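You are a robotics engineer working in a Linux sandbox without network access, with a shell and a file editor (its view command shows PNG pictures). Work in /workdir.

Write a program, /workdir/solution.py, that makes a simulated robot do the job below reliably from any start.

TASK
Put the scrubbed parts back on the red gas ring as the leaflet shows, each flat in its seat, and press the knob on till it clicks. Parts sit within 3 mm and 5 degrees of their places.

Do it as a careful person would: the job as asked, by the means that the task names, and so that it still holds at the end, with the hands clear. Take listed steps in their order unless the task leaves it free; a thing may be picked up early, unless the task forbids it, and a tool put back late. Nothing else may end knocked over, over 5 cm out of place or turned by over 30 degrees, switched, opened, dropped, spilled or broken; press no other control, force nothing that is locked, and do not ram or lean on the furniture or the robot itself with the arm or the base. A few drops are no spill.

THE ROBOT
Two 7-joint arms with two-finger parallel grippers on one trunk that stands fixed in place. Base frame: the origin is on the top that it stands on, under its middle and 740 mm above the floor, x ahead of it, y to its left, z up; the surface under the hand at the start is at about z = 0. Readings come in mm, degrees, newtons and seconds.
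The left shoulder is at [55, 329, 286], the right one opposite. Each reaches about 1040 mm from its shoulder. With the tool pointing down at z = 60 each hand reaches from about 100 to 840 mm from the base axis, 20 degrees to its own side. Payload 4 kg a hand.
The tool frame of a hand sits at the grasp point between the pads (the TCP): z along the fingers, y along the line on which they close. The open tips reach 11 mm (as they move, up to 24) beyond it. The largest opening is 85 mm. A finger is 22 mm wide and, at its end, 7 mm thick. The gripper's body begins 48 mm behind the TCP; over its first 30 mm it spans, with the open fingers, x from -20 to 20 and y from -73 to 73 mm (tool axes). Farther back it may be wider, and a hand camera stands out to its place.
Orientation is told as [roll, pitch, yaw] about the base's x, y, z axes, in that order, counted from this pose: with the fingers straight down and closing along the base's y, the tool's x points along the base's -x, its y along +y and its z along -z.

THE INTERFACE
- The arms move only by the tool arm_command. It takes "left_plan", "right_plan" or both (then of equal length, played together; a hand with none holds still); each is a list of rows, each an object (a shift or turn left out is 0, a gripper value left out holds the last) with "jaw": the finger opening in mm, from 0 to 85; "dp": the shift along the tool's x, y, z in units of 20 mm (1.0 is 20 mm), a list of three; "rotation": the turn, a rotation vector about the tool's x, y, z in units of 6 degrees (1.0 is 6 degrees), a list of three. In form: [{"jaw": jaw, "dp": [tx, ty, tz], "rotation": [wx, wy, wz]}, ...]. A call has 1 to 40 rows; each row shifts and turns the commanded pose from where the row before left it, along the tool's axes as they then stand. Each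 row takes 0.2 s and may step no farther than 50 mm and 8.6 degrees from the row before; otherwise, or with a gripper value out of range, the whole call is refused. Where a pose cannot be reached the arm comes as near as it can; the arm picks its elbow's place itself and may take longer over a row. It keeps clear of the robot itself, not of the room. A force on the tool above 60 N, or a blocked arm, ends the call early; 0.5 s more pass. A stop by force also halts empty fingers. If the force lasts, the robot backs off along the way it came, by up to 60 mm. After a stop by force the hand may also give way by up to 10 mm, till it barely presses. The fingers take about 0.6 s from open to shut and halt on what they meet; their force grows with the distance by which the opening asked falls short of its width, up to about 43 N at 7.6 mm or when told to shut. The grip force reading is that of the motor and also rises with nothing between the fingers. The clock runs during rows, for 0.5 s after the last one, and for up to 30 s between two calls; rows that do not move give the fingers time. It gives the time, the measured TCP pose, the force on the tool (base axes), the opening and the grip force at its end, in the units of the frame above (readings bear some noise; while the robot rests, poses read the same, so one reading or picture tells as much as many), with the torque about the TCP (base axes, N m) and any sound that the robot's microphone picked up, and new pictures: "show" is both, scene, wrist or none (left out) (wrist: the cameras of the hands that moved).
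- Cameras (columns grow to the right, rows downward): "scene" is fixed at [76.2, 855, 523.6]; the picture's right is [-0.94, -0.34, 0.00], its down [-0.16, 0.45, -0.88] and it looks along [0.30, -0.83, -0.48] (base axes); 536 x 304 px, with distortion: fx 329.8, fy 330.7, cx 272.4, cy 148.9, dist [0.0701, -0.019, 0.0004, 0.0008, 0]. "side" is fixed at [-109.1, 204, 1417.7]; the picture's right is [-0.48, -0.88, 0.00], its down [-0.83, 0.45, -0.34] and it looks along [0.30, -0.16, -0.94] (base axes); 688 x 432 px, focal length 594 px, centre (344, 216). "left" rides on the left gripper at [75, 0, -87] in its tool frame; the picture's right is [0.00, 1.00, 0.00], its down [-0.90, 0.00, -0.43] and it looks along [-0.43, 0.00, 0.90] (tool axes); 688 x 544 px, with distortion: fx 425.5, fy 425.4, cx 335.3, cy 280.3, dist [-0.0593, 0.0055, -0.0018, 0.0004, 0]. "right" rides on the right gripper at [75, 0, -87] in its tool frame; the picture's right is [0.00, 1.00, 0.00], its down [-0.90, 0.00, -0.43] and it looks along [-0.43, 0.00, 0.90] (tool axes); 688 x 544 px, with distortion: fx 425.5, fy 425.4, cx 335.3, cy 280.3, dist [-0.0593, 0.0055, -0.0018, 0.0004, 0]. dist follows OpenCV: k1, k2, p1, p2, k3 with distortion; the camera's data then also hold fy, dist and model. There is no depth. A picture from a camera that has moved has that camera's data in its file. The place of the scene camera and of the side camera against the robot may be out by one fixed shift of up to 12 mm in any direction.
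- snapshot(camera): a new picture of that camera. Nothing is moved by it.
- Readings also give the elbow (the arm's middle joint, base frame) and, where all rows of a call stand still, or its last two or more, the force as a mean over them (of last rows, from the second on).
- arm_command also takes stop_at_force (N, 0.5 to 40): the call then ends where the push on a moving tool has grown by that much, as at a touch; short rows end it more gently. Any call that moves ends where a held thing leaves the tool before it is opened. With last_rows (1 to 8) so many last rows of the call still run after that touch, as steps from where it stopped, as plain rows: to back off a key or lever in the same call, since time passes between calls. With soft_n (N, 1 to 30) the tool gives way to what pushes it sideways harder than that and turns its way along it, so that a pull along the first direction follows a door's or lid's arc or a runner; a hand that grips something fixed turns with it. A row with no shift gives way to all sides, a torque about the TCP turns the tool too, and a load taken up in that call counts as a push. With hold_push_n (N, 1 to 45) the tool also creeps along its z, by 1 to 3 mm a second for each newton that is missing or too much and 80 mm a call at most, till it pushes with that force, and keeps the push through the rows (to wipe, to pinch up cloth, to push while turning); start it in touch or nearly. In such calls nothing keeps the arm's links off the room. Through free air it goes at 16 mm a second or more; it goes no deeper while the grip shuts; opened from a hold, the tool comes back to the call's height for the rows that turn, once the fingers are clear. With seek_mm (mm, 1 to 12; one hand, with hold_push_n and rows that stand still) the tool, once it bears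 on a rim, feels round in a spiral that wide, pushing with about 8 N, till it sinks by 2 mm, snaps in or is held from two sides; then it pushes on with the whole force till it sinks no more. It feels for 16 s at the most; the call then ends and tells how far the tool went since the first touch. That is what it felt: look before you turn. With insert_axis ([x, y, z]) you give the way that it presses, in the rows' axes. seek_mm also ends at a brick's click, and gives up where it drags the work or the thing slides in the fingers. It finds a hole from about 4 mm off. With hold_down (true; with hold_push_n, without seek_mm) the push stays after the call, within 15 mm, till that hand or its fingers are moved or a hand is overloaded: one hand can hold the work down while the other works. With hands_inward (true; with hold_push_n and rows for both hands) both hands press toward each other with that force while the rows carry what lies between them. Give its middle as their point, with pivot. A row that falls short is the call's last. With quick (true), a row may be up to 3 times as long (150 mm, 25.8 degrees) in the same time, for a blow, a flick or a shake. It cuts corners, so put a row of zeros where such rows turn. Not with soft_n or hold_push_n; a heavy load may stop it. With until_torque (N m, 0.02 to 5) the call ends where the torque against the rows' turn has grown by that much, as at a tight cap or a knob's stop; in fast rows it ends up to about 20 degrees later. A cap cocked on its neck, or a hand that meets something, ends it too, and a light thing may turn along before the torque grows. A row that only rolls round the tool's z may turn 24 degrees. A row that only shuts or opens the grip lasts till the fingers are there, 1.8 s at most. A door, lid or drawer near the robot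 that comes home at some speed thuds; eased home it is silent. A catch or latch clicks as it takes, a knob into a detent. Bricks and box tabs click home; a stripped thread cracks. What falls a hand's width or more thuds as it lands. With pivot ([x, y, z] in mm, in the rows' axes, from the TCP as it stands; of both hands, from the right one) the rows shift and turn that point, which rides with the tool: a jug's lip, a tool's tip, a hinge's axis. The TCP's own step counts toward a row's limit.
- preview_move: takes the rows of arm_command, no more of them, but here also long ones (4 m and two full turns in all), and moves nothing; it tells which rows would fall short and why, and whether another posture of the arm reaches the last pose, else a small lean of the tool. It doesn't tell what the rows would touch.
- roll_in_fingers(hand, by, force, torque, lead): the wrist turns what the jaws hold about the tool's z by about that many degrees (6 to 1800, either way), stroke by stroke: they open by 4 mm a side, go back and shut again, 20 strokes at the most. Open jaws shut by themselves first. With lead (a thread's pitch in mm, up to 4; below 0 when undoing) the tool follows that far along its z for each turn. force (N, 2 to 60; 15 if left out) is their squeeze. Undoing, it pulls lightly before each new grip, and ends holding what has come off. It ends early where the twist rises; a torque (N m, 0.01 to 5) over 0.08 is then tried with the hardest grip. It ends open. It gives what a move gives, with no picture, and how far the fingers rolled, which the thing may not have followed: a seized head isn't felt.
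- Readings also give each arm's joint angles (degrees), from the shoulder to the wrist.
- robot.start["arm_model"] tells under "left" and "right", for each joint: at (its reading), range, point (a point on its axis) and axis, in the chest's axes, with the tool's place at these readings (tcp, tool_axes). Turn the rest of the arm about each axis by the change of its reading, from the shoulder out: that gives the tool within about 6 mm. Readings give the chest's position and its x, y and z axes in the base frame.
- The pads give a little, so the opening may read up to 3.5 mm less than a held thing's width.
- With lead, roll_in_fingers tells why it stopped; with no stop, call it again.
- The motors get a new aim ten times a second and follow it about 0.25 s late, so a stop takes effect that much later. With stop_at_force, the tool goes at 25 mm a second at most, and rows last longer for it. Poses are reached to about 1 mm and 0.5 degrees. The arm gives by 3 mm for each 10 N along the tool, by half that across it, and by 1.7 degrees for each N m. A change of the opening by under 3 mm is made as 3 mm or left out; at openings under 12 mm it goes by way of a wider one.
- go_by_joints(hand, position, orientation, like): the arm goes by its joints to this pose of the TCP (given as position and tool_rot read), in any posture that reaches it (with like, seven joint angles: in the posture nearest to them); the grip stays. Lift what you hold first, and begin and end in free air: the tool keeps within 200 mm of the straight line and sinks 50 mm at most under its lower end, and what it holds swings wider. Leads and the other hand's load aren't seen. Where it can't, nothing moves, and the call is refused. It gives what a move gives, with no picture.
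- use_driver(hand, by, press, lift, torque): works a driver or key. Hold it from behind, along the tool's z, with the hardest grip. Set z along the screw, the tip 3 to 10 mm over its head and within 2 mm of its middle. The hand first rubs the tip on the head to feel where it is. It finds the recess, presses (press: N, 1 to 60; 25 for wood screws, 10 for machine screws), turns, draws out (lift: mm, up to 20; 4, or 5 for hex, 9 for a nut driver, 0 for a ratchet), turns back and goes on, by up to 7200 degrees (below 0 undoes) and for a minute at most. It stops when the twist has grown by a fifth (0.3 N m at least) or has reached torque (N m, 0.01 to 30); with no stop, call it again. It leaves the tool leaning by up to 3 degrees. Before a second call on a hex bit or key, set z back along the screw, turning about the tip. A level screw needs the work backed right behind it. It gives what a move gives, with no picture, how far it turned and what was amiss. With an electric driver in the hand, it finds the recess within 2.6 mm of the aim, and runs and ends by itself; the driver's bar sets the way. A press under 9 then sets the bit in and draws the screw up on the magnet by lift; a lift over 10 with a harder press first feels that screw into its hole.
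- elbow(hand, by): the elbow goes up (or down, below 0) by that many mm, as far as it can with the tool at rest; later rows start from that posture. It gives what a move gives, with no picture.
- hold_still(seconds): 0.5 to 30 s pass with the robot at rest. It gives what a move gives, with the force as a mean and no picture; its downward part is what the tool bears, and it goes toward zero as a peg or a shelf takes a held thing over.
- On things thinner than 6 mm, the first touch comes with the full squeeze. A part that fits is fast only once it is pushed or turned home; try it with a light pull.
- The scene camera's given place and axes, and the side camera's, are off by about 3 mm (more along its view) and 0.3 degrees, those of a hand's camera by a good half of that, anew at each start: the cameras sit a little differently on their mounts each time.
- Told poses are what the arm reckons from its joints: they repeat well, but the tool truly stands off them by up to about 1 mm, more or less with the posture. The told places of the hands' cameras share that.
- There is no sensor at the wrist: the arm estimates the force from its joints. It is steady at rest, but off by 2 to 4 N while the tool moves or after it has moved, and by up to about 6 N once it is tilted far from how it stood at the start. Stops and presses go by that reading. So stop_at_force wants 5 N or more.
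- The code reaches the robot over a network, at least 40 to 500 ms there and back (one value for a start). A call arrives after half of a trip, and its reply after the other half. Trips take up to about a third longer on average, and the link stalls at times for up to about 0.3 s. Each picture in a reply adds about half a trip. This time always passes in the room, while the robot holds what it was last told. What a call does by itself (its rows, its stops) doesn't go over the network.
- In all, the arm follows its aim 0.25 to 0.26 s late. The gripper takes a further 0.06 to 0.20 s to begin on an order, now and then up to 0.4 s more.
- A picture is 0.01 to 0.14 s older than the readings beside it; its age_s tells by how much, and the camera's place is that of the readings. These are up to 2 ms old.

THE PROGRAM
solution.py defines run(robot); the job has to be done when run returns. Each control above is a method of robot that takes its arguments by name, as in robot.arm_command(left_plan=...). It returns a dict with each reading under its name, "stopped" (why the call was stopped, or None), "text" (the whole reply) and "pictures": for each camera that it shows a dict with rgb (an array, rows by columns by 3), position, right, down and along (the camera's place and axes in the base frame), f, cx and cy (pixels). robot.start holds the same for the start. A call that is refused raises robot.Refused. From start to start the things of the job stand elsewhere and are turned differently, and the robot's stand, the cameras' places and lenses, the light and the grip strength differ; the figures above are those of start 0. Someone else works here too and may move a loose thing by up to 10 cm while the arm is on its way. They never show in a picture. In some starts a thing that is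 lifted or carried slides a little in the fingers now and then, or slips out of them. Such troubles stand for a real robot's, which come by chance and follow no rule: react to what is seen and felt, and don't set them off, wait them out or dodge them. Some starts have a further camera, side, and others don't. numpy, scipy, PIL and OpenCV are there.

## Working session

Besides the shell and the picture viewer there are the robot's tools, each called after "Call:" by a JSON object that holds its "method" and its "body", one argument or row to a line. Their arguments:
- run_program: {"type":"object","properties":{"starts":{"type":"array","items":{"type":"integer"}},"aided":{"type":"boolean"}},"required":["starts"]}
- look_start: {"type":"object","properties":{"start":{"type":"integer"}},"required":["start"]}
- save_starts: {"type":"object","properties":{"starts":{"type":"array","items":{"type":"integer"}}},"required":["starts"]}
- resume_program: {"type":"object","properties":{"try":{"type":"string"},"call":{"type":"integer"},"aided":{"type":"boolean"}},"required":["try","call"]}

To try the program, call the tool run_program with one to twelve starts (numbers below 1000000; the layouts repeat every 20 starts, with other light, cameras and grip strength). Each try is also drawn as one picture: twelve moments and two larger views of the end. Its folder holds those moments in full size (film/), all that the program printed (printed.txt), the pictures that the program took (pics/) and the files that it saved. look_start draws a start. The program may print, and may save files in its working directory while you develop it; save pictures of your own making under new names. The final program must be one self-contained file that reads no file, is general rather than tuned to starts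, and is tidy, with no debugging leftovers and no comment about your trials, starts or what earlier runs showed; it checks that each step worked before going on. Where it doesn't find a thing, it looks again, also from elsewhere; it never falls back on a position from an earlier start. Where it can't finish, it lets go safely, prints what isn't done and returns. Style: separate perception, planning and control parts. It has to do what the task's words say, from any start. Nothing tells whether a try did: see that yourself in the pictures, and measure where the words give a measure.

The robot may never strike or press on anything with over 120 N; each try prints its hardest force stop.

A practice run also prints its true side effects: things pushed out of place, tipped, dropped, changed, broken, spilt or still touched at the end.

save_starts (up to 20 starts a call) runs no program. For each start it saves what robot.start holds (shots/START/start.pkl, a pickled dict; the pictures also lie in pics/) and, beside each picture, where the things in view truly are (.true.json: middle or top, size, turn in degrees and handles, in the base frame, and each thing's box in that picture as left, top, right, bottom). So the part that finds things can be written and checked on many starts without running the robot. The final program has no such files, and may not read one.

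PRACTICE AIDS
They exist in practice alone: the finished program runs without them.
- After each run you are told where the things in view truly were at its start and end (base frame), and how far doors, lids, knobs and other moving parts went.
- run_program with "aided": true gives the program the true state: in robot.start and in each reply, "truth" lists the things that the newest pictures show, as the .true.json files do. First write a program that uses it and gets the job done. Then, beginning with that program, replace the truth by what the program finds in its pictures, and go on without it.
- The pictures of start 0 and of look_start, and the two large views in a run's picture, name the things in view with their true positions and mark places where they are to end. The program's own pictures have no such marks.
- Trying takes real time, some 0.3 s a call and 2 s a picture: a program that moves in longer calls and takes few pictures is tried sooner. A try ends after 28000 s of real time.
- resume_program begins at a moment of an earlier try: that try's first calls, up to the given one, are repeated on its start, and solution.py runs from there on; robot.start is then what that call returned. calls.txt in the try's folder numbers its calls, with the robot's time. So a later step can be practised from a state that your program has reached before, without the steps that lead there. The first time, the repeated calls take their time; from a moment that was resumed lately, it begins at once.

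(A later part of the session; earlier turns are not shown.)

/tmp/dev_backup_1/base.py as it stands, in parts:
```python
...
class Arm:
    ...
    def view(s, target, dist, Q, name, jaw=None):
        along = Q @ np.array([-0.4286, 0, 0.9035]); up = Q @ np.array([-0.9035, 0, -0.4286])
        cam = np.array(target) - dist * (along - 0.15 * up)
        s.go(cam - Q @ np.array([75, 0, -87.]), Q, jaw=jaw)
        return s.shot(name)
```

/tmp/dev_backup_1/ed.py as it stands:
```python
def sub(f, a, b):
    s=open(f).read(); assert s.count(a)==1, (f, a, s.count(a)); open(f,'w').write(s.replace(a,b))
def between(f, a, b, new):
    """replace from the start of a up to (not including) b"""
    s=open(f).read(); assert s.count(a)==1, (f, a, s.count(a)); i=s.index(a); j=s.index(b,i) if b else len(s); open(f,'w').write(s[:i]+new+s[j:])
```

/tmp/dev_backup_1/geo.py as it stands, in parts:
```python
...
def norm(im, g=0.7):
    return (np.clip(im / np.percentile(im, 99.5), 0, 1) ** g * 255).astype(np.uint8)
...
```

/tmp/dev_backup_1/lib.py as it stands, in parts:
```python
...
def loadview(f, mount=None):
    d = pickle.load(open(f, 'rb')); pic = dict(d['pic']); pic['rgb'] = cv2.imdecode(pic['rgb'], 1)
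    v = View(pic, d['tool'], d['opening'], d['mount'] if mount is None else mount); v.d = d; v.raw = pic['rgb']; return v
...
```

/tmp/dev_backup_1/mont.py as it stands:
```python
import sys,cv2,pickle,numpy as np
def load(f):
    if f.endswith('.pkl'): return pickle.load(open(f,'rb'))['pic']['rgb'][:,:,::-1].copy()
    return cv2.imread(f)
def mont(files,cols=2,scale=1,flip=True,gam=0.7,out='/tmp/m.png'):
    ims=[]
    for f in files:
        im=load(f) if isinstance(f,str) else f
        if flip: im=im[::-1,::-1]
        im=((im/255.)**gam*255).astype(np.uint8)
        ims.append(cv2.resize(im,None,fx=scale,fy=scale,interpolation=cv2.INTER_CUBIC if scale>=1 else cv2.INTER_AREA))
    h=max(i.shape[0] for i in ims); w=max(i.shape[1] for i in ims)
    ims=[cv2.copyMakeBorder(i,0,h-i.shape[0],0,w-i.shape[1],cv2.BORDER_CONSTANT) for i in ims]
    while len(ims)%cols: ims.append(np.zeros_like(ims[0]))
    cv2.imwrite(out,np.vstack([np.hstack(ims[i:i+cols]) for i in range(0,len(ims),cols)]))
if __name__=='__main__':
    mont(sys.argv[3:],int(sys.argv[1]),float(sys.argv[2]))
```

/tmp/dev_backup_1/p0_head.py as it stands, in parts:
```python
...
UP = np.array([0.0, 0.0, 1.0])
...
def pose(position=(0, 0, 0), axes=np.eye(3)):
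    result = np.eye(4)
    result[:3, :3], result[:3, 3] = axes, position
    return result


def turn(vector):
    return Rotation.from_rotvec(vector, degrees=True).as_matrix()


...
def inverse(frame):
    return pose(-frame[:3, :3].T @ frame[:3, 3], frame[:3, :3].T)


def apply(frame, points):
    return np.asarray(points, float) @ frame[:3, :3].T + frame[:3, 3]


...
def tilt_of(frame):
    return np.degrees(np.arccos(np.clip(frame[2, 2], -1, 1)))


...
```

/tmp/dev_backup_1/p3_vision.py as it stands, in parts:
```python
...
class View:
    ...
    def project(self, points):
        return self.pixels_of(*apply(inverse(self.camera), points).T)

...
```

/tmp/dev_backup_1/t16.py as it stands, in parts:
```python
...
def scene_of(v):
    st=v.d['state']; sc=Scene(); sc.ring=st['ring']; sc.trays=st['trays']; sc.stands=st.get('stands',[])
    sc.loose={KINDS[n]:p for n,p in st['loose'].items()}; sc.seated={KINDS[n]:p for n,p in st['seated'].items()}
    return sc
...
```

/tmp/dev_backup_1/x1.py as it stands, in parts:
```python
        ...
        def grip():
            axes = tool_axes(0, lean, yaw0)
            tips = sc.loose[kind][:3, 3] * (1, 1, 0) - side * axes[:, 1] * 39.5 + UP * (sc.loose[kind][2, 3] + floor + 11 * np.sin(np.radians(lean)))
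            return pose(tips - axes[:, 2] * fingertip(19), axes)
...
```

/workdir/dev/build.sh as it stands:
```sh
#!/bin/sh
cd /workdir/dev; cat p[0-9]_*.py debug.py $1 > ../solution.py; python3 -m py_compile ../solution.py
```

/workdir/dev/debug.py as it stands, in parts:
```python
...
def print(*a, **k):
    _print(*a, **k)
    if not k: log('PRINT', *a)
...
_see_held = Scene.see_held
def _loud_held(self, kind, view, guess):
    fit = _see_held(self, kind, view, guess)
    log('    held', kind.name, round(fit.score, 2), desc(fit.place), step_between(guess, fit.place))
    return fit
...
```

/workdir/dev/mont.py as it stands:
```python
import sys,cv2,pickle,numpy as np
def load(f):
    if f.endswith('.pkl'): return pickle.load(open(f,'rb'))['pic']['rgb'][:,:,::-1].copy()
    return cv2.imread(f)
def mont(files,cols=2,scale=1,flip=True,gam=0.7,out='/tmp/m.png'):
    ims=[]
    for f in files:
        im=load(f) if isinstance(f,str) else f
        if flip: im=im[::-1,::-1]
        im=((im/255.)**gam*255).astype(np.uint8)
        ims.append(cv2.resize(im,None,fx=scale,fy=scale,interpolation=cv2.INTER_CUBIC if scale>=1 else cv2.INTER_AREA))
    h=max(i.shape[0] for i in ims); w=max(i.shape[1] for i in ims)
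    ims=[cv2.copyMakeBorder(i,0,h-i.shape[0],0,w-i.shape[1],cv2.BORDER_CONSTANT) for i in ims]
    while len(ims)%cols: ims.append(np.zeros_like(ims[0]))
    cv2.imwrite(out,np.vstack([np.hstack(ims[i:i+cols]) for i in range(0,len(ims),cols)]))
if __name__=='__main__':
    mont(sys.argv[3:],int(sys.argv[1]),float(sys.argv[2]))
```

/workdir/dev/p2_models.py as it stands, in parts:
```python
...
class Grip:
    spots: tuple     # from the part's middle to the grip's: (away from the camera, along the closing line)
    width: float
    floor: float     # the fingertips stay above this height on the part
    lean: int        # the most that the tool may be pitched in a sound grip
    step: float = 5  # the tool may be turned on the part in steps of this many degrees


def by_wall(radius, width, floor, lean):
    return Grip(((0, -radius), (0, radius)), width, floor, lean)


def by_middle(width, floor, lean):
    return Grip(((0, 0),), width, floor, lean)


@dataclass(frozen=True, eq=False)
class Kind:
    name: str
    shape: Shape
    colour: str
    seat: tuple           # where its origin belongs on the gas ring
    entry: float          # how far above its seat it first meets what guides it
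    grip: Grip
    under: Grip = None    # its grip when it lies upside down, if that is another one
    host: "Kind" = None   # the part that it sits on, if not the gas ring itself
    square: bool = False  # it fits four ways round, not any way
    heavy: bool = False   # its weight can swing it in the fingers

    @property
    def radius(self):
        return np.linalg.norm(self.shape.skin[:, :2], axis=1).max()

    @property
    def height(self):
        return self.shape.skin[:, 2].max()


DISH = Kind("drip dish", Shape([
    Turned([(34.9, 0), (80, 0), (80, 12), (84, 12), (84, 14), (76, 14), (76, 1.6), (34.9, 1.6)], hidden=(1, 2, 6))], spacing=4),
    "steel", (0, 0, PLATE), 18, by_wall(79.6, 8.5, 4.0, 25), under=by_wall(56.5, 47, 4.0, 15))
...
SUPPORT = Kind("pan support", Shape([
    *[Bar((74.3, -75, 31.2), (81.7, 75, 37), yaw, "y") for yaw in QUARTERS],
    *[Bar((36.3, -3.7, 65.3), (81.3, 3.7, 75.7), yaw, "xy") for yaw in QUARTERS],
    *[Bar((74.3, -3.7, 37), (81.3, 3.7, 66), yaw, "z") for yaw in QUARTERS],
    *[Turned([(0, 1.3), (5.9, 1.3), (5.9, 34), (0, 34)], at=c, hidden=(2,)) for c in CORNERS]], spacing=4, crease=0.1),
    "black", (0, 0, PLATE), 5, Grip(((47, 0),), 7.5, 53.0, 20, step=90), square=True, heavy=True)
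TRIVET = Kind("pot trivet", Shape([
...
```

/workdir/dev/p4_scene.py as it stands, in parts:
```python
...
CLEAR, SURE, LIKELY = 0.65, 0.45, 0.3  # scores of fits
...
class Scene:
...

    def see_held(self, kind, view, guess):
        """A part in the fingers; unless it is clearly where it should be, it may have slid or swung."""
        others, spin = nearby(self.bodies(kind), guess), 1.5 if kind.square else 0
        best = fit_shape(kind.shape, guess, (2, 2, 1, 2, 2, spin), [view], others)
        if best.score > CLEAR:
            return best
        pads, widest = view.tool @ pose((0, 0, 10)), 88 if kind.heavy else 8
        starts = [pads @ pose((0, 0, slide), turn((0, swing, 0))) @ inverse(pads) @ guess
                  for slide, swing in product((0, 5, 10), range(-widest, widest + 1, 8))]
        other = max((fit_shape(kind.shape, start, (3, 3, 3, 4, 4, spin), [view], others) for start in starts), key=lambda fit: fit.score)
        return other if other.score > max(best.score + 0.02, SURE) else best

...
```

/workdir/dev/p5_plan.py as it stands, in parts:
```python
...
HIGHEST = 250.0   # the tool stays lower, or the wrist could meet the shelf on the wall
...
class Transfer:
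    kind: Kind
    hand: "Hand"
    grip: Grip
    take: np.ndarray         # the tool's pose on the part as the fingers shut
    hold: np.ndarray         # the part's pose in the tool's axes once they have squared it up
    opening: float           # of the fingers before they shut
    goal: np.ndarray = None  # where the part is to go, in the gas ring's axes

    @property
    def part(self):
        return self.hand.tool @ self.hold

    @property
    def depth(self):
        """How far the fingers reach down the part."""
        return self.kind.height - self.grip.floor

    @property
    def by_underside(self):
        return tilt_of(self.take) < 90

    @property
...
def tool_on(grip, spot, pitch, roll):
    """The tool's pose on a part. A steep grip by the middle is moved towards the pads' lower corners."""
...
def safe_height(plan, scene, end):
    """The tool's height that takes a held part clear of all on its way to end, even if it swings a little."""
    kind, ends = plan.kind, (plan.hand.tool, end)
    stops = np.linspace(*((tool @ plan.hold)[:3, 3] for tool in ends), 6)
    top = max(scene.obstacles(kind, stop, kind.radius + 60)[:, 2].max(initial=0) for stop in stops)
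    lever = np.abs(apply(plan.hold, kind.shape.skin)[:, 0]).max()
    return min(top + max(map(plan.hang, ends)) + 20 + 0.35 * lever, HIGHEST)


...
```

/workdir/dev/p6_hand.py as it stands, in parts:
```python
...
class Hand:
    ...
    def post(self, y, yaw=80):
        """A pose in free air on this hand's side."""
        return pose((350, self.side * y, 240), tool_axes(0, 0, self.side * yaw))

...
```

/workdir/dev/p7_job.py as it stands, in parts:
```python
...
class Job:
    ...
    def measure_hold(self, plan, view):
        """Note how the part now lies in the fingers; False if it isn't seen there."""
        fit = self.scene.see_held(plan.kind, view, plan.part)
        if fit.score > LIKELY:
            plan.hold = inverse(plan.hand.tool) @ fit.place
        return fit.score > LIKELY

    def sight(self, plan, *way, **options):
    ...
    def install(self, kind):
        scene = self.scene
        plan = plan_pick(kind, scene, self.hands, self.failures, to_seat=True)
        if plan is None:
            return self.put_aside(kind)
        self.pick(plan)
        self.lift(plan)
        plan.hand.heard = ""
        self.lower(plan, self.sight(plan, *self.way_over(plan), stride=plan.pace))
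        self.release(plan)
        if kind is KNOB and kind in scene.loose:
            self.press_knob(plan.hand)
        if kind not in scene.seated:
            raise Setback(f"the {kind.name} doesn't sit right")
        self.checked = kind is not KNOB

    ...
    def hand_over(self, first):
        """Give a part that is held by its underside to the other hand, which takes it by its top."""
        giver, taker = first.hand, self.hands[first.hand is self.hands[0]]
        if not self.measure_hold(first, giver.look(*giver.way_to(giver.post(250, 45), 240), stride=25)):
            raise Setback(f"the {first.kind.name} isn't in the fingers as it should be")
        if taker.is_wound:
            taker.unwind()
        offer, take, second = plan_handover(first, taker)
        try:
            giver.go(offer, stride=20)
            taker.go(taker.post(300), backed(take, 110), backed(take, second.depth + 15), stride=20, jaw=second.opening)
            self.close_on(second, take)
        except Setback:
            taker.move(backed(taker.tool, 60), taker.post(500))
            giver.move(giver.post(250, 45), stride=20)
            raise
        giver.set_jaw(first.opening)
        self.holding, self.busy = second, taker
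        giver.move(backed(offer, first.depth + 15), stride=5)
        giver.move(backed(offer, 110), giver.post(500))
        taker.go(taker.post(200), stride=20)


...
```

View /tmp/m.png

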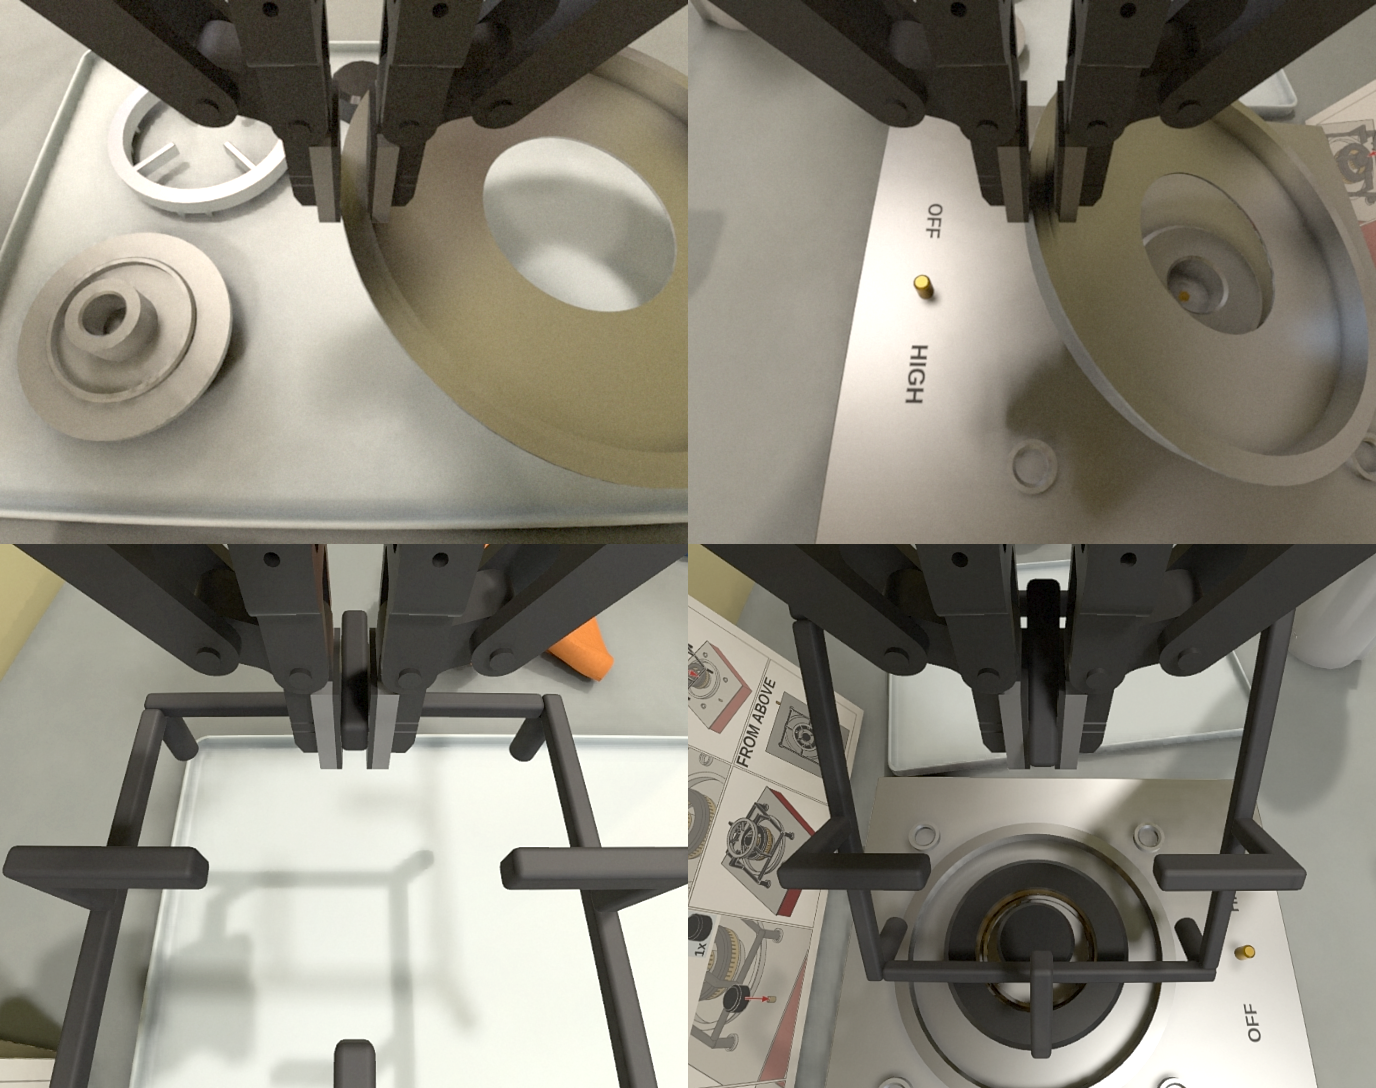

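```bash
cd /workdir/dev; cat > /tmp/edit4.py <<'EOF'
from ed import *
between('p2_models.py', '    spots: tuple', '@dataclass(frozen=True, eq=False)', '''    spots: tuple        # from the part's middle to the grip's: (away from the camera, along the closing line)
    width: float
    floor: float        # the fingertips stay above this height on the part
    lean: int           # the most that the tool may be pitched in a sound grip
    sag: tuple          # how far its weight may turn the part in the fingers, about the tool's axes
    step: float = 5     # the tool may be turned on the part in steps of this many degrees
    pace: float = 25.0  # the stride at which the part is carried


def by_wall(radius, width, floor, lean):
    return Grip(((0, -radius), (0, radius)), width, floor, lean, sag=(24, 0, 0))


def by_middle(width, floor, lean):
    return Grip(((0, 0),), width, floor, lean, sag=(0, 8, 0))


''')
sub('p2_models.py', '''    heavy: bool = False   # its weight can swing it in the fingers
''', '')
sub('p2_models.py', 'Grip(((47, 0),), 7.5, 53.0, 20, step=90), square=True, heavy=True)', 'Grip(((47, 0),), 7.5, 53.0, 20, sag=(0, 88, 0), step=90, pace=8.0), square=True)')
sub('p4_scene.py', 'def see_held(self, kind, view, guess):', 'def see_held(self, kind, view, guess, sag):')
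between('p4_scene.py', '        pads, widest = view.tool', '        other = max(', '''        pads = view.tool @ pose((0, 0, 10))
        starts = [pads @ pose((0, 0, slide), turn(swing)) @ inverse(pads) @ guess
                  for slide, swing in product((0, 5, 10), np.linspace(np.negative(sag), sag, 1 + max(sag) // 4))]
''')
sub('p5_plan.py', '''    @property
    def pace(self):
        """The stride at which the part is carried."""
        return 8.0 if self.kind.heavy else 25.0

''', '')
sub('p5_plan.py', '''    goal: np.ndarray = None  # where the part is to go, in the gas ring's axes
''', '''    goal: np.ndarray = None  # where the part is to go, in the gas ring's axes
    in_doubt: bool = False   # the last picture didn't bear the hold out
''')
sub('p5_plan.py', '''    kind, ends = plan.kind, (plan.hand.tool, end)
''', '''    if plan.in_doubt:
        return HIGHEST
    kind, ends = plan.kind, (plan.hand.tool, end)
''')
sub('p7_job.py', '''        fit = self.scene.see_held(plan.kind, view, plan.part)
        if fit.score > LIKELY:
            plan.hold = inverse(plan.hand.tool) @ fit.place
        return fit.score > LIKELY
''', '''        fit = self.scene.see_held(plan.kind, view, plan.part, plan.grip.sag)
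        plan.in_doubt = fit.score < LIKELY
        if not plan.in_doubt:
            plan.hold = inverse(plan.hand.tool) @ fit.place
        return not plan.in_doubt
''')
s=open('p7_job.py').read().replace('plan.pace','plan.grip.pace').replace('giver.post(250, 45), 240), stride=25)','giver.post(250, 45), 240), stride=first.grip.pace)'); open('p7_job.py','w').write(s)
s=open('x2.py').read().replace('plan.pace','plan.grip.pace'); open('x2.py','w').write(s)
sub('debug.py', '''def _loud_held(self, kind, view, guess):
    fit = _see_held(self, kind, view, guess)''', '''def _loud_held(self, kind, view, guess, sag):
    fit = _see_held(self, kind, view, guess, sag)''')
EOF
PYTHONPATH=. python3 /tmp/edit4.py; cat > t22.py <<'EOF'
from lib import *
from t16 import scene_of
for run, ns, kind, spot in (('016_start25', (18, 19, 20, 21), DISH, 1), ('016_start25', (71, 72), SUPPORT, 0)):
    for n in ns:
        v = loadview(f'/workdir/runs/{run}/v{n:03d}.pkl')
        sc = scene_of(v)
        tr = v.d['truth']; tr = tr['things'] if isinstance(tr, dict) else tr
        tr = [x for x in tr if x['name'] == kind.name][0]
        for sp in kind.grip.spots:
            t = time.process_time(); fit = sc.see_held(kind, v, v.tool @ inverse(tool_on(kind.grip, sp, 0, 0)), kind.grip.sag)
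            print(run, n, f'slant {180-tilt_of(v.tool):.0f}', round(fit.score, 2), apply(fit.place, UP * kind.height / 2), round(tilt_of(fit.place)), 'true', tr['centre'], tr['tilt'], f'{time.process_time() - t:.1f}s')
EOF
python3 t22.py; sed -i 's/^DROP_SALT, DROP_COUNT = .*/DROP_SALT, DROP_COUNT = 2, 3/' x2.py; sh build.sh x2.py
```

```text
016_start25 18 slant 0 0.19 [280.42 284.37  87.33] 1 true [438.0, 297.0, 79.0] 5 2.4s
016_start25 18 slant 0 0.58 [437.5  296.58  79.08] 5 true [438.0, 297.0, 79.0] 5 2.2s
016_start25 19 slant 4 0.14 [222.67  16.38 143.36] 5 true [378.0, 11.0, 122.0] 20 2.1s
016_start25 19 slant 4 0.61 [377.26  11.   122.54] 21 true [378.0, 11.0, 122.0] 20 2.4s
016_start25 20 slant 4 0.13 [226.47  17.78 143.13] 6 true [378.0, 12.0, 123.0] 20 2.1s
016_start25 20 slant 4 0.61 [377.38  11.45 122.71] 21 true [378.0, 12.0, 123.0] 20 2.4s
016_start25 21 slant 4 0.14 [294.55 412.55 131.81] 5 true [403.0, 306.0, 106.0] 23 2.2s
016_start25 21 slant 4 0.61 [403.29 306.19 105.75] 23 true [403.0, 306.0, 106.0] 23 2.3s
016_start25 71 slant 1 0.78 [383.16 -22.09 189.88] 49 true [383.0, -22.0, 190.0] 49 10.5s
016_start25 72 slant 1 0.78 [383.19 -22.08 189.95] 49 true [383.0, -22.0, 190.0] 49 10.7s
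```

Call:
{"method": "run_program", "body": {
  "starts": [28,29,30,31,32,33,34,35],
  "aided": true
}}

```text
start 28: the program ran to its end; ended at 8046 s after 2297 calls; force stops 0; side effects: none; picture: runs/017_start28/film.png
truly, at the start (base frame, mm): gas ring middle [368.0, 9.0, 40.0], turned -87.0 degrees; drip dish middle [425.0, 272.0, 11.0], turned -94.0 degrees; burner base middle [246.0, 259.0, 22.0], turned -94.0 degrees; large crown middle [254.0, -273.0, 13.0], turned -80.0 degrees; cover ring middle [275.0, -397.0, 9.0], turned -80.0 degrees; small crown middle [480.0, 392.0, 17.0], turned -94.0 degrees; burner cap middle [415.0, 396.0, 9.0], turned -94.0 degrees; pan support middle [439.0, -307.0, 42.0], turned -80.0 degrees; pot trivet middle [269.0, 376.0, 12.0], turned -94.0 degrees; control knob middle [359.0, 400.0, 14.0], turned -94.0 degrees; gas ring leaflet middle [649.0, -14.0, 133.0], turned -90.0 degrees; burner tray middle [350.0, 312.0, 9.0], turned -94.0 degrees
truly, at the end (base frame, mm): gas ring middle [368.0, 10.0, 40.0], turned -88.0 degrees; drip dish middle [382.0, 10.0, 69.0], turned -88.0 degrees; burner base middle [382.0, 9.0, 84.0], turned -88.0 degrees; large crown middle [382.0, 8.0, 94.0], turned -89.0 degrees; cover ring middle [382.0, 10.0, 104.0], turned -87.0 degrees; small crown middle [382.0, 10.0, 105.0], turned -87.0 degrees; burner cap middle [382.0, 10.0, 118.0], turned -84.0 degrees; pan support middle [382.0, 11.0, 100.0], turned -88.0 degrees; pot trivet middle [382.0, 10.0, 140.0], turned -88.0 degrees; control knob middle [353.0, -291.0, 14.0], turned -138.0 degrees; orange cloth middle [363.0, -570.0, 26.0], its own corners [[437.0, -607.0, 3.0], [354.0, -523.0, 3.0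], [266.0, -515.0, 3.0], [362.0, -694.0, 3.0]], 28% lying open; trivet tray middle [368.0, -319.0, 7.0], turned -80.0 degrees; burner tray middle [350.0, 312.0, 9.0], turned -94.0 degrees; soap box middle [230.0, -740.0, 17.0], turned -86.0 degrees; steel wool box middle [140.0, -740.0, 20.0], turned -93.0 degrees; polish tin middle [50.0, -750.0, 16.0], turned -90.0 degrees
ilt 0; true ([266.0, -273.0, 13.0], 0)
Setback: INJECTED drop of burner cap at 0.53 tilt 21
  found burner cap [383. 195.  15.] tilt 17; true ([384.0, 195.0, 14.0], 16)
Setback: INJECTED drop of pot trivet at 0.42 tilt 4
  found pot trivet [332. 221.  15.] tilt 3; true ([332.0, 221.0, 14.0], 3)
Setback: INJECTED drop of control knob at 0.05 tilt 24
  found control knob [357. 413.  12.] tilt 177; true ([358.0, 414.0, 14.0], 0)
Setback: the control knob won't go into its seat
Setback: the control knob won't go into its seat
Setback: the control knob won't go into its seat
Setback: the control knob won't go into its seat
Setback: the control knob won't go into its seat
Setback: the control knob won't go into its seat
Setback: the control knob won't go into its seat
Setback: the control knob won't go into its seat
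Setback: the control knob won't go into its seat
Setback: the control knob won't go into its seat
Setback: the control knob won't go into its seat
Setback: the control knob won't go into its seat
Setback: the control knob won't go into its seat
Setback: the control knob won't go into its seat
Setback: the control knob won't go into its seat
Setback: the control knob won't go into its seat
Setback: the control knob won't go into its seat
Setback: the control knob won't go into its seat
Setback: the control knob won't go into its seat
Setback: the control knob won't go into its seat
Setback: the control knob won't go into its seat
Setback: the control knob won't go into its seat
Setback: the control knob won't go into its seat
Setback: the control knob won't go into its seat
Setback: the control knob won't go into its seat
Setback: the control knob won't go into its seat
Setback: the control knob won't go into its seat
Setback: the control knob won't go into its seat
Setback: the control knob won't go into its seat
Setback: the control knob won't go into its seat
Setback: the control knob won't go into its seat
Setback: the control knob won't go into its seat
Setback: the control knob won't go into its seat
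Setback: the control knob won't go into its seat
Setback: the control knob won't go into its seat
Setback: the control knob won't go into its seat
Setback: the control knob won't go into its seat
Setback: the control knob won't go into its seat
Setback: the control knob won't go into its seat
Setback: the control knob won't go into its seat
Setback: the control knob won't go into its seat
Stopped: there were too many setbacks
Not done: control knob

start 29: the program ran to its end; ended at 885 s after 369 calls; force stops 0; side effects: none; picture: runs/017_start29/film.png
truly, at the start (base frame, mm): gas ring middle [354.0, 1.0, 40.0], turned -90.0 degrees; drip dish middle [439.0, 284.0, 11.0], turned -92.0 degrees; burner base middle [261.0, 265.0, 22.0], turned -92.0 degrees; large crown middle [247.0, -284.0, 13.0], turned -78.0 degrees; cover ring middle [274.0, -406.0, 9.0], turned -78.0 degrees; small crown middle [490.0, 405.0, 17.0], turned -92.0 degrees; burner cap middle [425.0, 408.0, 9.0], turned -92.0 degrees; pan support middle [434.0, -310.0, 42.0], turned -78.0 degrees; pot trivet middle [279.0, 382.0, 12.0], turned -92.0 degrees; control knob middle [368.0, 409.0, 14.0], turned -92.0 degrees; burner tray middle [362.0, 321.0, 9.0], turned -92.0 degrees; gas ring leaflet middle [649.0, -14.0, 133.0], turned -90.0 degrees; trivet tray middle [364.0, -325.0, 7.0], turned -78.0 degrees
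truly, at the end (base frame, mm): gas ring middle [354.0, 1.0, 40.0], turned -90.0 degrees; drip dish middle [369.0, 1.0, 69.0], turned -87.0 degrees; burner base middle [368.0, 0.0, 84.0], turned -82.0 degrees; large crown middle [369.0, -1.0, 94.0], turned -82.0 degrees; cover ring middle [369.0, 0.0, 104.0], turned 6.0 degrees; small crown middle [368.0, 0.0, 105.0], turned 166.0 degrees; burner cap middle [368.0, 0.0, 118.0], turned -135.0 degrees; pan support middle [369.0, 1.0, 100.0], turned 0.0 degrees; pot trivet middle [369.0, 1.0, 140.0], turned -90.0 degrees; control knob middle [238.0, 1.0, 72.0], turned -113.0 degrees; orange cloth middle [363.0, -570.0, 26.0], its own corners [[437.0, -607.0, 3.0], [354.0, -523.0, 3.0], [266.0, -515.0, 3.0], [362.0, -694.0, 3.0]], 28% lying open; trivet tray middle [364.0, -325.0, 7.0], turned -78.0 degrees; burner tray middle [362.0, 322.0, 9.0], turned -92.0 degrees; soap box middle [230.0, -740.0, 17.0], turned -86.0 degrees; steel wool box middle [140.0, -740.0, 20.0], turned -93.0 degrees; polish tin middle [50.0, -750.0, 16.0], turned -90.0 degrees
Setback: INJECTED drop of drip dish at 0.61 tilt 11
  found drip dish [380. 185.  44.] tilt 25; true ([379.0, 185.0, 44.0], 25)
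Setback: INJECTED drop of burner base at 0.51 tilt 6
  found burner base [295. 157.  36.] tilt 48; true ([293.0, 157.0, 36.0], 48)
Setback: the large crown isn't where it was
Setback: the fingers got no hold of the pan support
  found pan support [ 444. -307.   41.] tilt 0; true ([444.0, -307.0, 42.0], 0)
Setback: the pan support isn't in the fingers as it should be
  found pan support [ 402. -314.   41.] tilt 0; true ([402.0, -314.0, 42.0], 0)
Setback: INJECTED drop of control knob at 0.47 tilt 16
  found control knob [317. 221.  14.] tilt 0; true ([316.0, 221.0, 14.0], 0)
All parts are seated and the knob has clicked on.

start 30: the program ran to its end; ended at 689 s after 249 calls; force stops 0; side effects: none; picture: runs/017_start30/film.png
truly, at the start (base frame, mm): gas ring middle [368.0, 117.0, 40.0], turned -89.0 degrees; drip dish middle [444.0, 385.0, 11.0], turned -90.0 degrees; burner base middle [266.0, 360.0, 22.0], turned -90.0 degrees; large crown middle [230.0, -141.0, 13.0], turned -83.0 degrees; cover ring middle [245.0, -265.0, 9.0], turned -83.0 degrees; small crown middle [491.0, 508.0, 17.0], turned -90.0 degrees; burner cap middle [426.0, 508.0, 9.0], turned -90.0 degrees; pan support middle [414.0, -183.0, 42.0], turned -83.0 degrees; pot trivet middle [281.0, 478.0, 12.0], turned -90.0 degrees; control knob middle [369.0, 508.0, 14.0], turned -90.0 degrees; gas ring leaflet middle [649.0, 86.0, 133.0], turned -90.0 degrees; burner tray middle [366.0, 420.0, 9.0], turned -90.0 degrees; trivet tray middle [342.0, -192.0, 7.0], turned -83.0 degrees
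truly, at the end (base frame, mm): gas ring middle [368.0, 117.0, 40.0], turned -89.0 degrees; drip dish middle [383.0, 117.0, 69.0], turned -82.0 degrees; burner base middle [383.0, 118.0, 84.0], turned -91.0 degrees; large crown middle [383.0, 117.0, 94.0], turned -92.0 degrees; cover ring middle [383.0, 118.0, 104.0], turned -89.0 degrees; small crown middle [383.0, 117.0, 105.0], turned -89.0 degrees; burner cap middle [383.0, 117.0, 118.0], turned -96.0 degrees; pan support middle [383.0, 117.0, 100.0], turned -90.0 degrees; pot trivet middle [383.0, 117.0, 140.0], turned -89.0 degrees; control knob middle [252.0, 116.0, 72.0], turned -90.0 degrees; orange cloth middle [363.0, -470.0, 26.0], its own corners [[437.0, -507.0, 3.0], [354.0, -423.0, 3.0], [266.0, -415.0, 3.0], [362.0, -594.0, 3.0]], 28% lying open; burner tray middle [366.0, 420.0, 9.0], turned -90.0 degrees; soap box middle [230.0, -640.0, 17.0], turned -86.0 degrees; steel wool box middle [140.0, -640.0, 20.0], turned -93.0 degrees; trivet tray middle [342.0, -192.0, 7.0], turned -83.0 degrees; polish tin middle [50.0, -650.0, 16.0], turned -90.0 degrees
Setback: INJECTED drop of drip dish at 0.05 tilt 6
  found drip dish [418. 369.  11.] tilt 0; true ([418.0, 370.0, 11.0], 0)
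Setback: INJECTED drop of burner base at 0.91 tilt 19
  found burner base [365. 126.  98.] tilt 0; true ([365.0, 127.0, 98.0], 0)
Setback: INJECTED drop of small crown at 0.56 tilt 10
  found small crown [429. 317.  17.] tilt 45; true ([429.0, 317.0, 18.0], 44)
Setback: stopped in row 5 (left hand): the held thing left the tool; the commanded pose is now the measured one
  found small crown [432. 312.  17.] tilt 44; true ([432.0, 312.0, 18.0], 44)
All parts are seated and the knob has clicked on.

start 31: the program ran to its end; ended at 663 s after 247 calls; force stops 0; side effects: none; picture: runs/017_start31/film.png
truly, at the start (base frame, mm): gas ring middle [354.0, 14.0, 40.0], turned -87.0 degrees; drip dish middle [424.0, 300.0, 11.0], turned -87.0 degrees; burner base middle [247.0, 265.0, 22.0], turned -87.0 degrees; large crown middle [235.0, -264.0, 13.0], turned -81.0 degrees; cover ring middle [254.0, -388.0, 9.0], turned -81.0 degrees; small crown middle [464.0, 425.0, 17.0], turned -87.0 degrees; burner cap middle [399.0, 422.0, 9.0], turned -87.0 degrees; pan support middle [420.0, -301.0, 42.0], turned -81.0 degrees; pot trivet middle [256.0, 384.0, 12.0], turned -87.0 degrees; control knob middle [342.0, 419.0, 14.0], turned -87.0 degrees; gas ring leaflet middle [649.0, -14.0, 133.0], turned -90.0 degrees; burner tray middle [344.0, 330.0, 9.0], turned -87.0 degrees; trivet tray middle [348.0, -312.0, 7.0], turned -81.0 degrees
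truly, at the end (base frame, mm): gas ring middle [354.0, 14.0, 40.0], turned -87.0 degrees; drip dish middle [369.0, 14.0, 69.0], turned -87.0 degrees; burner base middle [369.0, 15.0, 84.0], turned -87.0 degrees; large crown middle [369.0, 14.0, 94.0], turned 91.0 degrees; cover ring middle [369.0, 15.0, 104.0], turned -87.0 degrees; small crown middle [368.0, 14.0, 105.0], turned -87.0 degrees; burner cap middle [368.0, 14.0, 118.0], turned -86.0 degrees; pan support middle [368.0, 14.0, 100.0], turned -87.0 degrees; pot trivet middle [368.0, 15.0, 140.0], turned -87.0 degrees; control knob middle [239.0, 7.0, 72.0], turned -87.0 degrees; orange cloth middle [363.0, -570.0, 26.0], its own corners [[437.0, -607.0, 3.0], [354.0, -523.0, 3.0], [266.0, -515.0, 3.0], [362.0, -694.0, 3.0]], 28% lying open; burner tray middle [344.0, 331.0, 9.0], turned -87.0 degrees; trivet tray middle [348.0, -312.0, 7.0], turned -81.0 degrees; soap box middle [230.0, -740.0, 17.0], turned -86.0 degrees; steel wool box middle [140.0, -740.0, 20.0], turned -93.0 degrees
Setback: INJECTED drop of burner base at 0.64 tilt 17
  found burner base [321. 108.  80.] tilt 0; true ([320.0, 108.0, 80.0], 0)
Setback: INJECTED drop of large crown at 0.46 tilt 19
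  found large crown [ 286. -139.   44.] tilt 60; true ([286.0, -138.0, 45.0], 60)
Setback: INJECTED drop of burner cap at 0.26 tilt 2
  found burner cap [391. 316.   9.] tilt 4; true ([390.0, 316.0, 9.0], 0)
All parts are seated and the knob has clicked on.

start 32: the program ran to its end; ended at 634 s after 273 calls; force stops 0; side effects: none; picture: runs/017_start32/film.png
truly, at the start (base frame, mm): gas ring middle [325.0, 68.0, 40.0], turned -93.0 degrees; drip dish middle [377.0, 337.0, 11.0], turned -91.0 degrees; burner base middle [199.0, 314.0, 22.0], turned -91.0 degrees; large crown middle [204.0, -215.0, 13.0], turned -81.0 degrees; cover ring middle [223.0, -339.0, 9.0], turned -81.0 degrees; small crown middle [425.0, 460.0, 17.0], turned -91.0 degrees; burner cap middle [360.0, 461.0, 9.0], turned -91.0 degrees; pan support middle [388.0, -253.0, 42.0], turned -81.0 degrees; pot trivet middle [215.0, 432.0, 12.0], turned -91.0 degrees; control knob middle [303.0, 461.0, 14.0], turned -91.0 degrees; gas ring leaflet middle [599.0, 36.0, 133.0], turned -90.0 degrees; burner tray middle [299.0, 373.0, 9.0], turned -91.0 degrees; trivet tray middle [317.0, -263.0, 7.0], turned -81.0 degrees
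truly, at the end (base frame, mm): gas ring middle [325.0, 68.0, 40.0], turned -93.0 degrees; drip dish middle [338.0, 66.0, 69.0], turned 82.0 degrees; burner base middle [339.0, 67.0, 84.0], turned -100.0 degrees; large crown middle [339.0, 68.0, 94.0], turned -90.0 degrees; cover ring middle [339.0, 68.0, 104.0], turned -92.0 degrees; small crown middle [339.0, 67.0, 105.0], turned -93.0 degrees; burner cap middle [339.0, 67.0, 118.0], turned -92.0 degrees; pan support middle [339.0, 67.0, 100.0], turned -93.0 degrees; pot trivet middle [339.0, 67.0, 140.0], turned -92.0 degrees; control knob middle [209.0, 74.0, 72.0], turned -93.0 degrees; orange cloth middle [313.0, -520.0, 26.0], its own corners [[387.0, -557.0, 3.0], [304.0, -473.0, 3.0], [216.0, -465.0, 3.0], [312.0, -644.0, 3.0]], 28% lying open; burner tray middle [299.0, 374.0, 9.0], turned -91.0 degrees; trivet tray middle [317.0, -263.0, 7.0], turned -81.0 degrees; soap box middle [180.0, -690.0, 17.0], turned -86.0 degrees; steel wool box middle [90.0, -690.0, 20.0], turned -93.0 degrees
Setback: the drip dish can't be seated as it is held
Setback: INJECTED drop of burner base at 0.05 tilt 3
  found burner base [199. 315.  22.] tilt 0; true ([199.0, 315.0, 22.0], 0)
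Setback: INJECTED drop of pot trivet at 0.18 tilt 0
  found pot trivet [270. 358.  12.] tilt 0; true ([270.0, 358.0, 12.0], 0)
Setback: INJECTED drop of control knob at 0.05 tilt 8
  found control knob [293. 441.  14.] tilt 0; true ([294.0, 440.0, 14.0], 0)
All parts are seated and the knob has clicked on.

start 33: the program ran to its end; ended at 594 s after 226 calls; force stops 0; side effects: none; picture: runs/017_start33/film.png
truly, at the start (base frame, mm): gas ring middle [360.0, 50.0, 40.0], turned -90.0 degrees; drip dish middle [442.0, 330.0, 11.0], turned -88.0 degrees; burner base middle [264.0, 300.0, 22.0], turned -88.0 degrees; large crown middle [244.0, -224.0, 13.0], turned -77.0 degrees; cover ring middle [273.0, -346.0, 9.0], turned -77.0 degrees; small crown middle [485.0, 454.0, 17.0], turned -88.0 degrees; burner cap middle [420.0, 453.0, 9.0], turned -88.0 degrees; pan support middle [431.0, -247.0, 42.0], turned -77.0 degrees; pot trivet middle [276.0, 418.0, 12.0], turned -88.0 degrees; control knob middle [363.0, 451.0, 14.0], turned -88.0 degrees; burner tray middle [363.0, 363.0, 9.0], turned -88.0 degrees; gas ring leaflet middle [649.0, 36.0, 133.0], turned -90.0 degrees; trivet tray middle [361.0, -264.0, 7.0], turned -77.0 degrees
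truly, at the end (base frame, mm): gas ring middle [360.0, 50.0, 40.0], turned -90.0 degrees; drip dish middle [374.0, 50.0, 69.0], turned -89.0 degrees; burner base middle [373.0, 50.0, 84.0], turned -94.0 degrees; large crown middle [373.0, 50.0, 94.0], turned -88.0 degrees; cover ring middle [374.0, 50.0, 104.0], turned -90.0 degrees; small crown middle [374.0, 50.0, 105.0], turned -90.0 degrees; burner cap middle [375.0, 50.0, 118.0], turned -91.0 degrees; pan support middle [374.0, 51.0, 100.0], turned -90.0 degrees; pot trivet middle [375.0, 51.0, 140.0], turned -90.0 degrees; control knob middle [244.0, 50.0, 72.0], turned -86.0 degrees; orange cloth middle [363.0, -520.0, 26.0], its own corners [[437.0, -557.0, 3.0], [354.0, -473.0, 3.0], [266.0, -465.0, 3.0], [362.0, -644.0, 3.0]], 28% lying open; burner tray middle [363.0, 363.0, 9.0], turned -88.0 degrees; soap box middle [230.0, -690.0, 17.0], turned -86.0 degrees; trivet tray middle [361.0, -264.0, 7.0], turned -77.0 degrees; steel wool box middle [140.0, -690.0, 20.0], turned -93.0 degrees; polish tin middle [50.0, -700.0, 16.0], turned -90.0 degrees
Setback: INJECTED drop of burner base at 0.05 tilt 18
  found burner base [265. 301.  23.] tilt 0; true ([265.0, 300.0, 22.0], 0)
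Setback: INJECTED drop of large crown at 0.06 tilt 17
  found large crown [ 245. -204.   12.] tilt 0; true ([244.0, -204.0, 13.0], 0)
Setback: INJECTED drop of burner cap at 0.61 tilt 14
  found burner cap [396. 209.   5.] tilt 3; true ([396.0, 209.0, 5.0], 0)
All parts are seated and the knob has clicked on.

start 34: the program ran to its end; ended at 554 s after 227 calls; force stops 0; side effects: none; picture: runs/017_start34/film.png
truly, at the start (base frame, mm): gas ring middle [366.0, 19.0, 40.0], turned -92.0 degrees; drip dish middle [418.0, 286.0, 11.0], turned -97.0 degrees; burner base middle [239.0, 283.0, 22.0], turned -97.0 degrees; large crown middle [243.0, -260.0, 13.0], turned -80.0 degrees; cover ring middle [265.0, -383.0, 9.0], turned -80.0 degrees; small crown middle [481.0, 402.0, 17.0], turned -97.0 degrees; burner cap middle [416.0, 410.0, 9.0], turned -97.0 degrees; pan support middle [429.0, -293.0, 42.0], turned -80.0 degrees; pot trivet middle [269.0, 399.0, 12.0], turned -97.0 degrees; control knob middle [360.0, 417.0, 14.0], turned -97.0 degrees; gas ring leaflet middle [649.0, -14.0, 133.0], turned -90.0 degrees; trivet tray middle [358.0, -305.0, 7.0], turned -80.0 degrees
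truly, at the end (base frame, mm): gas ring middle [366.0, 19.0, 40.0], turned -92.0 degrees; drip dish middle [381.0, 18.0, 69.0], turned -92.0 degrees; burner base middle [380.0, 17.0, 84.0], turned -96.0 degrees; large crown middle [381.0, 18.0, 94.0], turned -89.0 degrees; cover ring middle [381.0, 18.0, 104.0], turned -98.0 degrees; small crown middle [380.0, 17.0, 105.0], turned -92.0 degrees; burner cap middle [380.0, 17.0, 118.0], turned -92.0 degrees; pan support middle [381.0, 18.0, 100.0], turned -92.0 degrees; pot trivet middle [381.0, 18.0, 140.0], turned -91.0 degrees; control knob middle [250.0, 22.0, 72.0], turned -93.0 degrees; orange cloth middle [363.0, -570.0, 26.0], its own corners [[437.0, -607.0, 3.0], [354.0, -523.0, 3.0], [266.0, -515.0, 3.0], [362.0, -694.0, 3.0]], 28% lying open; burner tray middle [346.0, 330.0, 9.0], turned -97.0 degrees; trivet tray middle [358.0, -305.0, 7.0], turned -80.0 degrees; soap box middle [230.0, -740.0, 17.0], turned -86.0 degrees; steel wool box middle [140.0, -740.0, 20.0], turned -93.0 degrees
Setback: INJECTED drop of burner base at 0.05 tilt 6
  found burner base [269. 257.  22.] tilt 1; true ([268.0, 256.0, 22.0], 0)
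Setback: INJECTED drop of cover ring at 0.41 tilt 14
  found cover ring [ 328. -225.   31.] tilt 29; true ([328.0, -225.0, 32.0], 29)
Setback: INJECTED drop of control knob at 0.05 tilt 10
  found control knob [356. 396.  14.] tilt 1; true ([355.0, 396.0, 14.0], 0)
All parts are seated and the knob has clicked on.

start 35: the program ran to its end; ended at 675 s after 262 calls; force stops 0; side effects: none; picture: runs/017_start35/film.png
truly, at the start (base frame, mm): gas ring middle [384.0, 19.0, 40.0], turned -89.0 degrees; drip dish middle [437.0, 268.0, 11.0], turned -89.0 degrees; burner base middle [260.0, 240.0, 22.0], turned -89.0 degrees; large crown middle [266.0, -268.0, 13.0], turned -76.0 degrees; cover ring middle [296.0, -389.0, 9.0], turned -76.0 degrees; small crown middle [482.0, 391.0, 17.0], turned -89.0 degrees; burner cap middle [417.0, 390.0, 9.0], turned -89.0 degrees; pan support middle [454.0, -288.0, 42.0], turned -76.0 degrees; pot trivet middle [273.0, 358.0, 12.0], turned -89.0 degrees; control knob middle [360.0, 390.0, 14.0], turned -89.0 degrees; burner tray middle [359.0, 302.0, 9.0], turned -89.0 degrees; gas ring leaflet middle [649.0, -14.0, 133.0], turned -90.0 degrees
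truly, at the end (base frame, mm): gas ring middle [384.0, 19.0, 40.0], turned -89.0 degrees; drip dish middle [399.0, 19.0, 69.0], turned -89.0 degrees; burner base middle [399.0, 19.0, 84.0], turned -83.0 degrees; large crown middle [399.0, 19.0, 94.0], turned -159.0 degrees; cover ring middle [398.0, 19.0, 104.0], turned -88.0 degrees; small crown middle [398.0, 19.0, 105.0], turned -89.0 degrees; burner cap middle [398.0, 19.0, 118.0], turned -84.0 degrees; pan support middle [398.0, 20.0, 100.0], turned -89.0 degrees; pot trivet middle [399.0, 19.0, 140.0], turned -89.0 degrees; control knob middle [268.0, 18.0, 72.0], turned -99.0 degrees; orange cloth middle [363.0, -570.0, 26.0], its own corners [[437.0, -607.0, 3.0], [354.0, -523.0, 3.0], [266.0, -515.0, 3.0], [362.0, -694.0, 3.0]], 28% lying open; trivet tray middle [384.0, -305.0, 7.0], turned -76.0 degrees; burner tray middle [359.0, 302.0, 9.0], turned -89.0 degrees; soap box middle [230.0, -740.0, 17.0], turned -86.0 degrees; steel wool box middle [140.0, -740.0, 20.0], turned -93.0 degrees; polish tin middle [50.0, -750.0, 16.0], turned -90.0 degrees
Setback: stopped in row 13 (left hand): the held thing left the tool; the commanded pose is now the measured one
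  found burner base [398.  19.  83.] tilt 0; true ([398.0, 19.0, 84.0], 0)
Setback: INJECTED drop of large crown at 0.55 tilt 9
  found large crown [ 348. -157.   17.] tilt 164; true ([349.0, -156.0, 18.0], 164)
Setback: INJECTED drop of burner cap at 0.05 tilt 13
  found burner cap [419. 378.   9.] tilt 2; true ([419.0, 378.0, 9.0], 0)
Setback: INJECTED drop of pot trivet at 0.01 tilt 20
  found pot trivet [304. 401.  15.] tilt 3; true ([304.0, 401.0, 14.0], 3)
All parts are seated and the knob has clicked on.
```

```bash
cd /workdir/dev; grep -n "FOUND control\|== hand_over\|== set_down\|== lower control\|== search control" ../runs/017_start28/log.txt | sed -n 1,14p; grep -n "TRUE control" ../runs/017_start28/log.txt | sed -n 1,32p | cut -c1-110
```

```text
168:== set_down
336:== set_down
494:== set_down
605:== set_down
607:== search control knob
626:FOUND control knob [357. 413.  12.] tilt 177; true ([358.0, 414.0, 14.0], 0)
670:== hand_over control knob
682:== set_down
748:== lower control knob
822:== set_down
888:== lower control knob
962:== set_down
1028:== lower control knob
1102:== set_down
593:  [view 96 left t=514.3 cpu=266] TRUE control knob [358.0, 399.0, 14.0] tilt 0
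596:  [view 97 left t=515.8 cpu=266] TRUE control knob [358.0, 399.0, 14.0] tilt 0
610:  [view 98 left t=530.7 cpu=266] TRUE control knob [358.0, 414.0, 14.0] tilt 0
613:  [view 99 left t=533.7 cpu=266] TRUE control knob [358.0, 414.0, 14.0] tilt 0
616:  [view 100 left t=537.4 cpu=266] TRUE control knob [358.0, 414.0, 14.0] tilt 0
630:  [view 101 left t=545.0 cpu=267] TRUE control knob [358.0, 414.0, 14.0] tilt 0
633:  [view 102 left t=548.6 cpu=267] TRUE control knob [358.0, 414.0, 14.0] tilt 0
636:  [view 103 left t=552.2 cpu=267] TRUE control knob [358.0, 414.0, 14.0] tilt 0
663:  [view 104 left t=557.0 cpu=268] TRUE control knob [358.0, 414.0, 14.0] tilt 0
666:  [view 105 left t=558.4 cpu=268] TRUE control knob [358.0, 414.0, 14.0] tilt 0
672:  [view 106 left t=566.6 cpu=269] TRUE control knob [350.0, 249.0, 225.0] tilt 0
686:  [view 107 right t=592.8 cpu=269] TRUE control knob [350.0, -201.0, 219.0] tilt 179
689:  [view 108 right t=595.5 cpu=269] TRUE control knob [352.0, -293.0, 54.0] tilt 180
697:  [view 109 right t=603.4 cpu=269] TRUE control knob [354.0, -291.0, 14.0] tilt 180
702:  [view 110 right t=607.8 cpu=269] TRUE control knob [354.0, -291.0, 14.0] tilt 180
705:  [view 111 right t=611.4 cpu=269] TRUE control knob [354.0, -291.0, 14.0] tilt 180
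708:  [view 112 right t=615.0 cpu=269] TRUE control knob [354.0, -291.0, 14.0] tilt 180
733:  [view 113 right t=620.4 cpu=271] TRUE control knob [354.0, -291.0, 14.0] tilt 180
736:  [view 114 right t=621.9 cpu=271] TRUE control knob [354.0, -291.0, 14.0] tilt 180
742:  [view 115 right t=626.5 cpu=271] TRUE control knob [353.0, -291.0, 34.0] tilt 180
745:  [view 116 right t=631.1 cpu=271] TRUE control knob [252.0, 4.0, 183.0] tilt 179
750:  [view 117 right t=633.7 cpu=272] TRUE control knob [251.0, 2.0, 85.0] tilt 180
756:  [view 118 right t=652.9 cpu=272] TRUE control knob [254.0, 6.0, 85.0] tilt 179
762:  [view 119 right t=656.1 cpu=272] TRUE control knob [252.0, 4.0, 85.0] tilt 179
768:  [view 120 right t=675.5 cpu=272] TRUE control knob [251.0, 2.0, 85.0] tilt 180
774:  [view 121 right t=678.6 cpu=273] TRUE control knob [251.0, 4.0, 85.0] tilt 180
780:  [view 122 right t=697.8 cpu=273] TRUE control knob [251.0, 3.0, 85.0] tilt 180
786:  [view 123 right t=700.9 cpu=273] TRUE control knob [252.0, 4.0, 85.0] tilt 180
792:  [view 124 right t=720.5 cpu=274] TRUE control knob [248.0, 3.0, 85.0] tilt 180
798:  [view 125 right t=723.4 cpu=274] TRUE control knob [252.0, 3.0, 85.0] tilt 180
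804:  [view 126 right t=742.9 cpu=274] TRUE control knob [250.0, 3.0, 85.0] tilt 180
810:  [view 127 right t=746.0 cpu=275] TRUE control knob [251.0, 3.0, 85.0] tilt 180
```

```bash
cd /workdir/dev; cat > t24.py <<'EOF'
from lib import *
import sys
def crop(f, name='control knob', r=30, size=300):
    v=loadview('/workdir/runs/'+f+'.pkl'); tr=v.d['truth']; tr=tr['things'] if isinstance(tr,dict) else tr
    t=[x for x in tr if x['name']==name][0]
    c=v.project(np.array([t['centre']]))[0]; k=v.focal[0]/np.linalg.norm(v.camera[:3,3]-t['centre'])*r
    M=np.array([[-size/2/k,0,size/2+c[0]*size/2/k],[0,-size/2/k,size/2+c[1]*size/2/k]])
    im=np.clip(v.raw/np.percentile(v.raw,99),0,1)**.45*255
    im=cv2.warpAffine(im[:,:,::-1].astype(np.uint8),M,(size,size),flags=cv2.INTER_CUBIC)
    cv2.putText(im,f"{f[4:]} t{t['tilt']} y{t['yaw']:.0f}",(3,14),0,.45,(0,0,255),1); return im
if __name__=='__main__':
    ims=[crop(a) for a in sys.argv[1:]]
    while len(ims)%5: ims.append(ims[0]*0)
    cv2.imwrite('/tmp/m.png', np.vstack([np.hstack(ims[i:i+5]) for i in range(0,len(ims),5)]))
EOF
python3 t24.py $(for n in 096 097 098 099 100 105 106 109 113 114 116 117 118; do echo 017_start28/v$n; done) 013_start24/v092 013_start26/v095
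```

```text
(no output)
```

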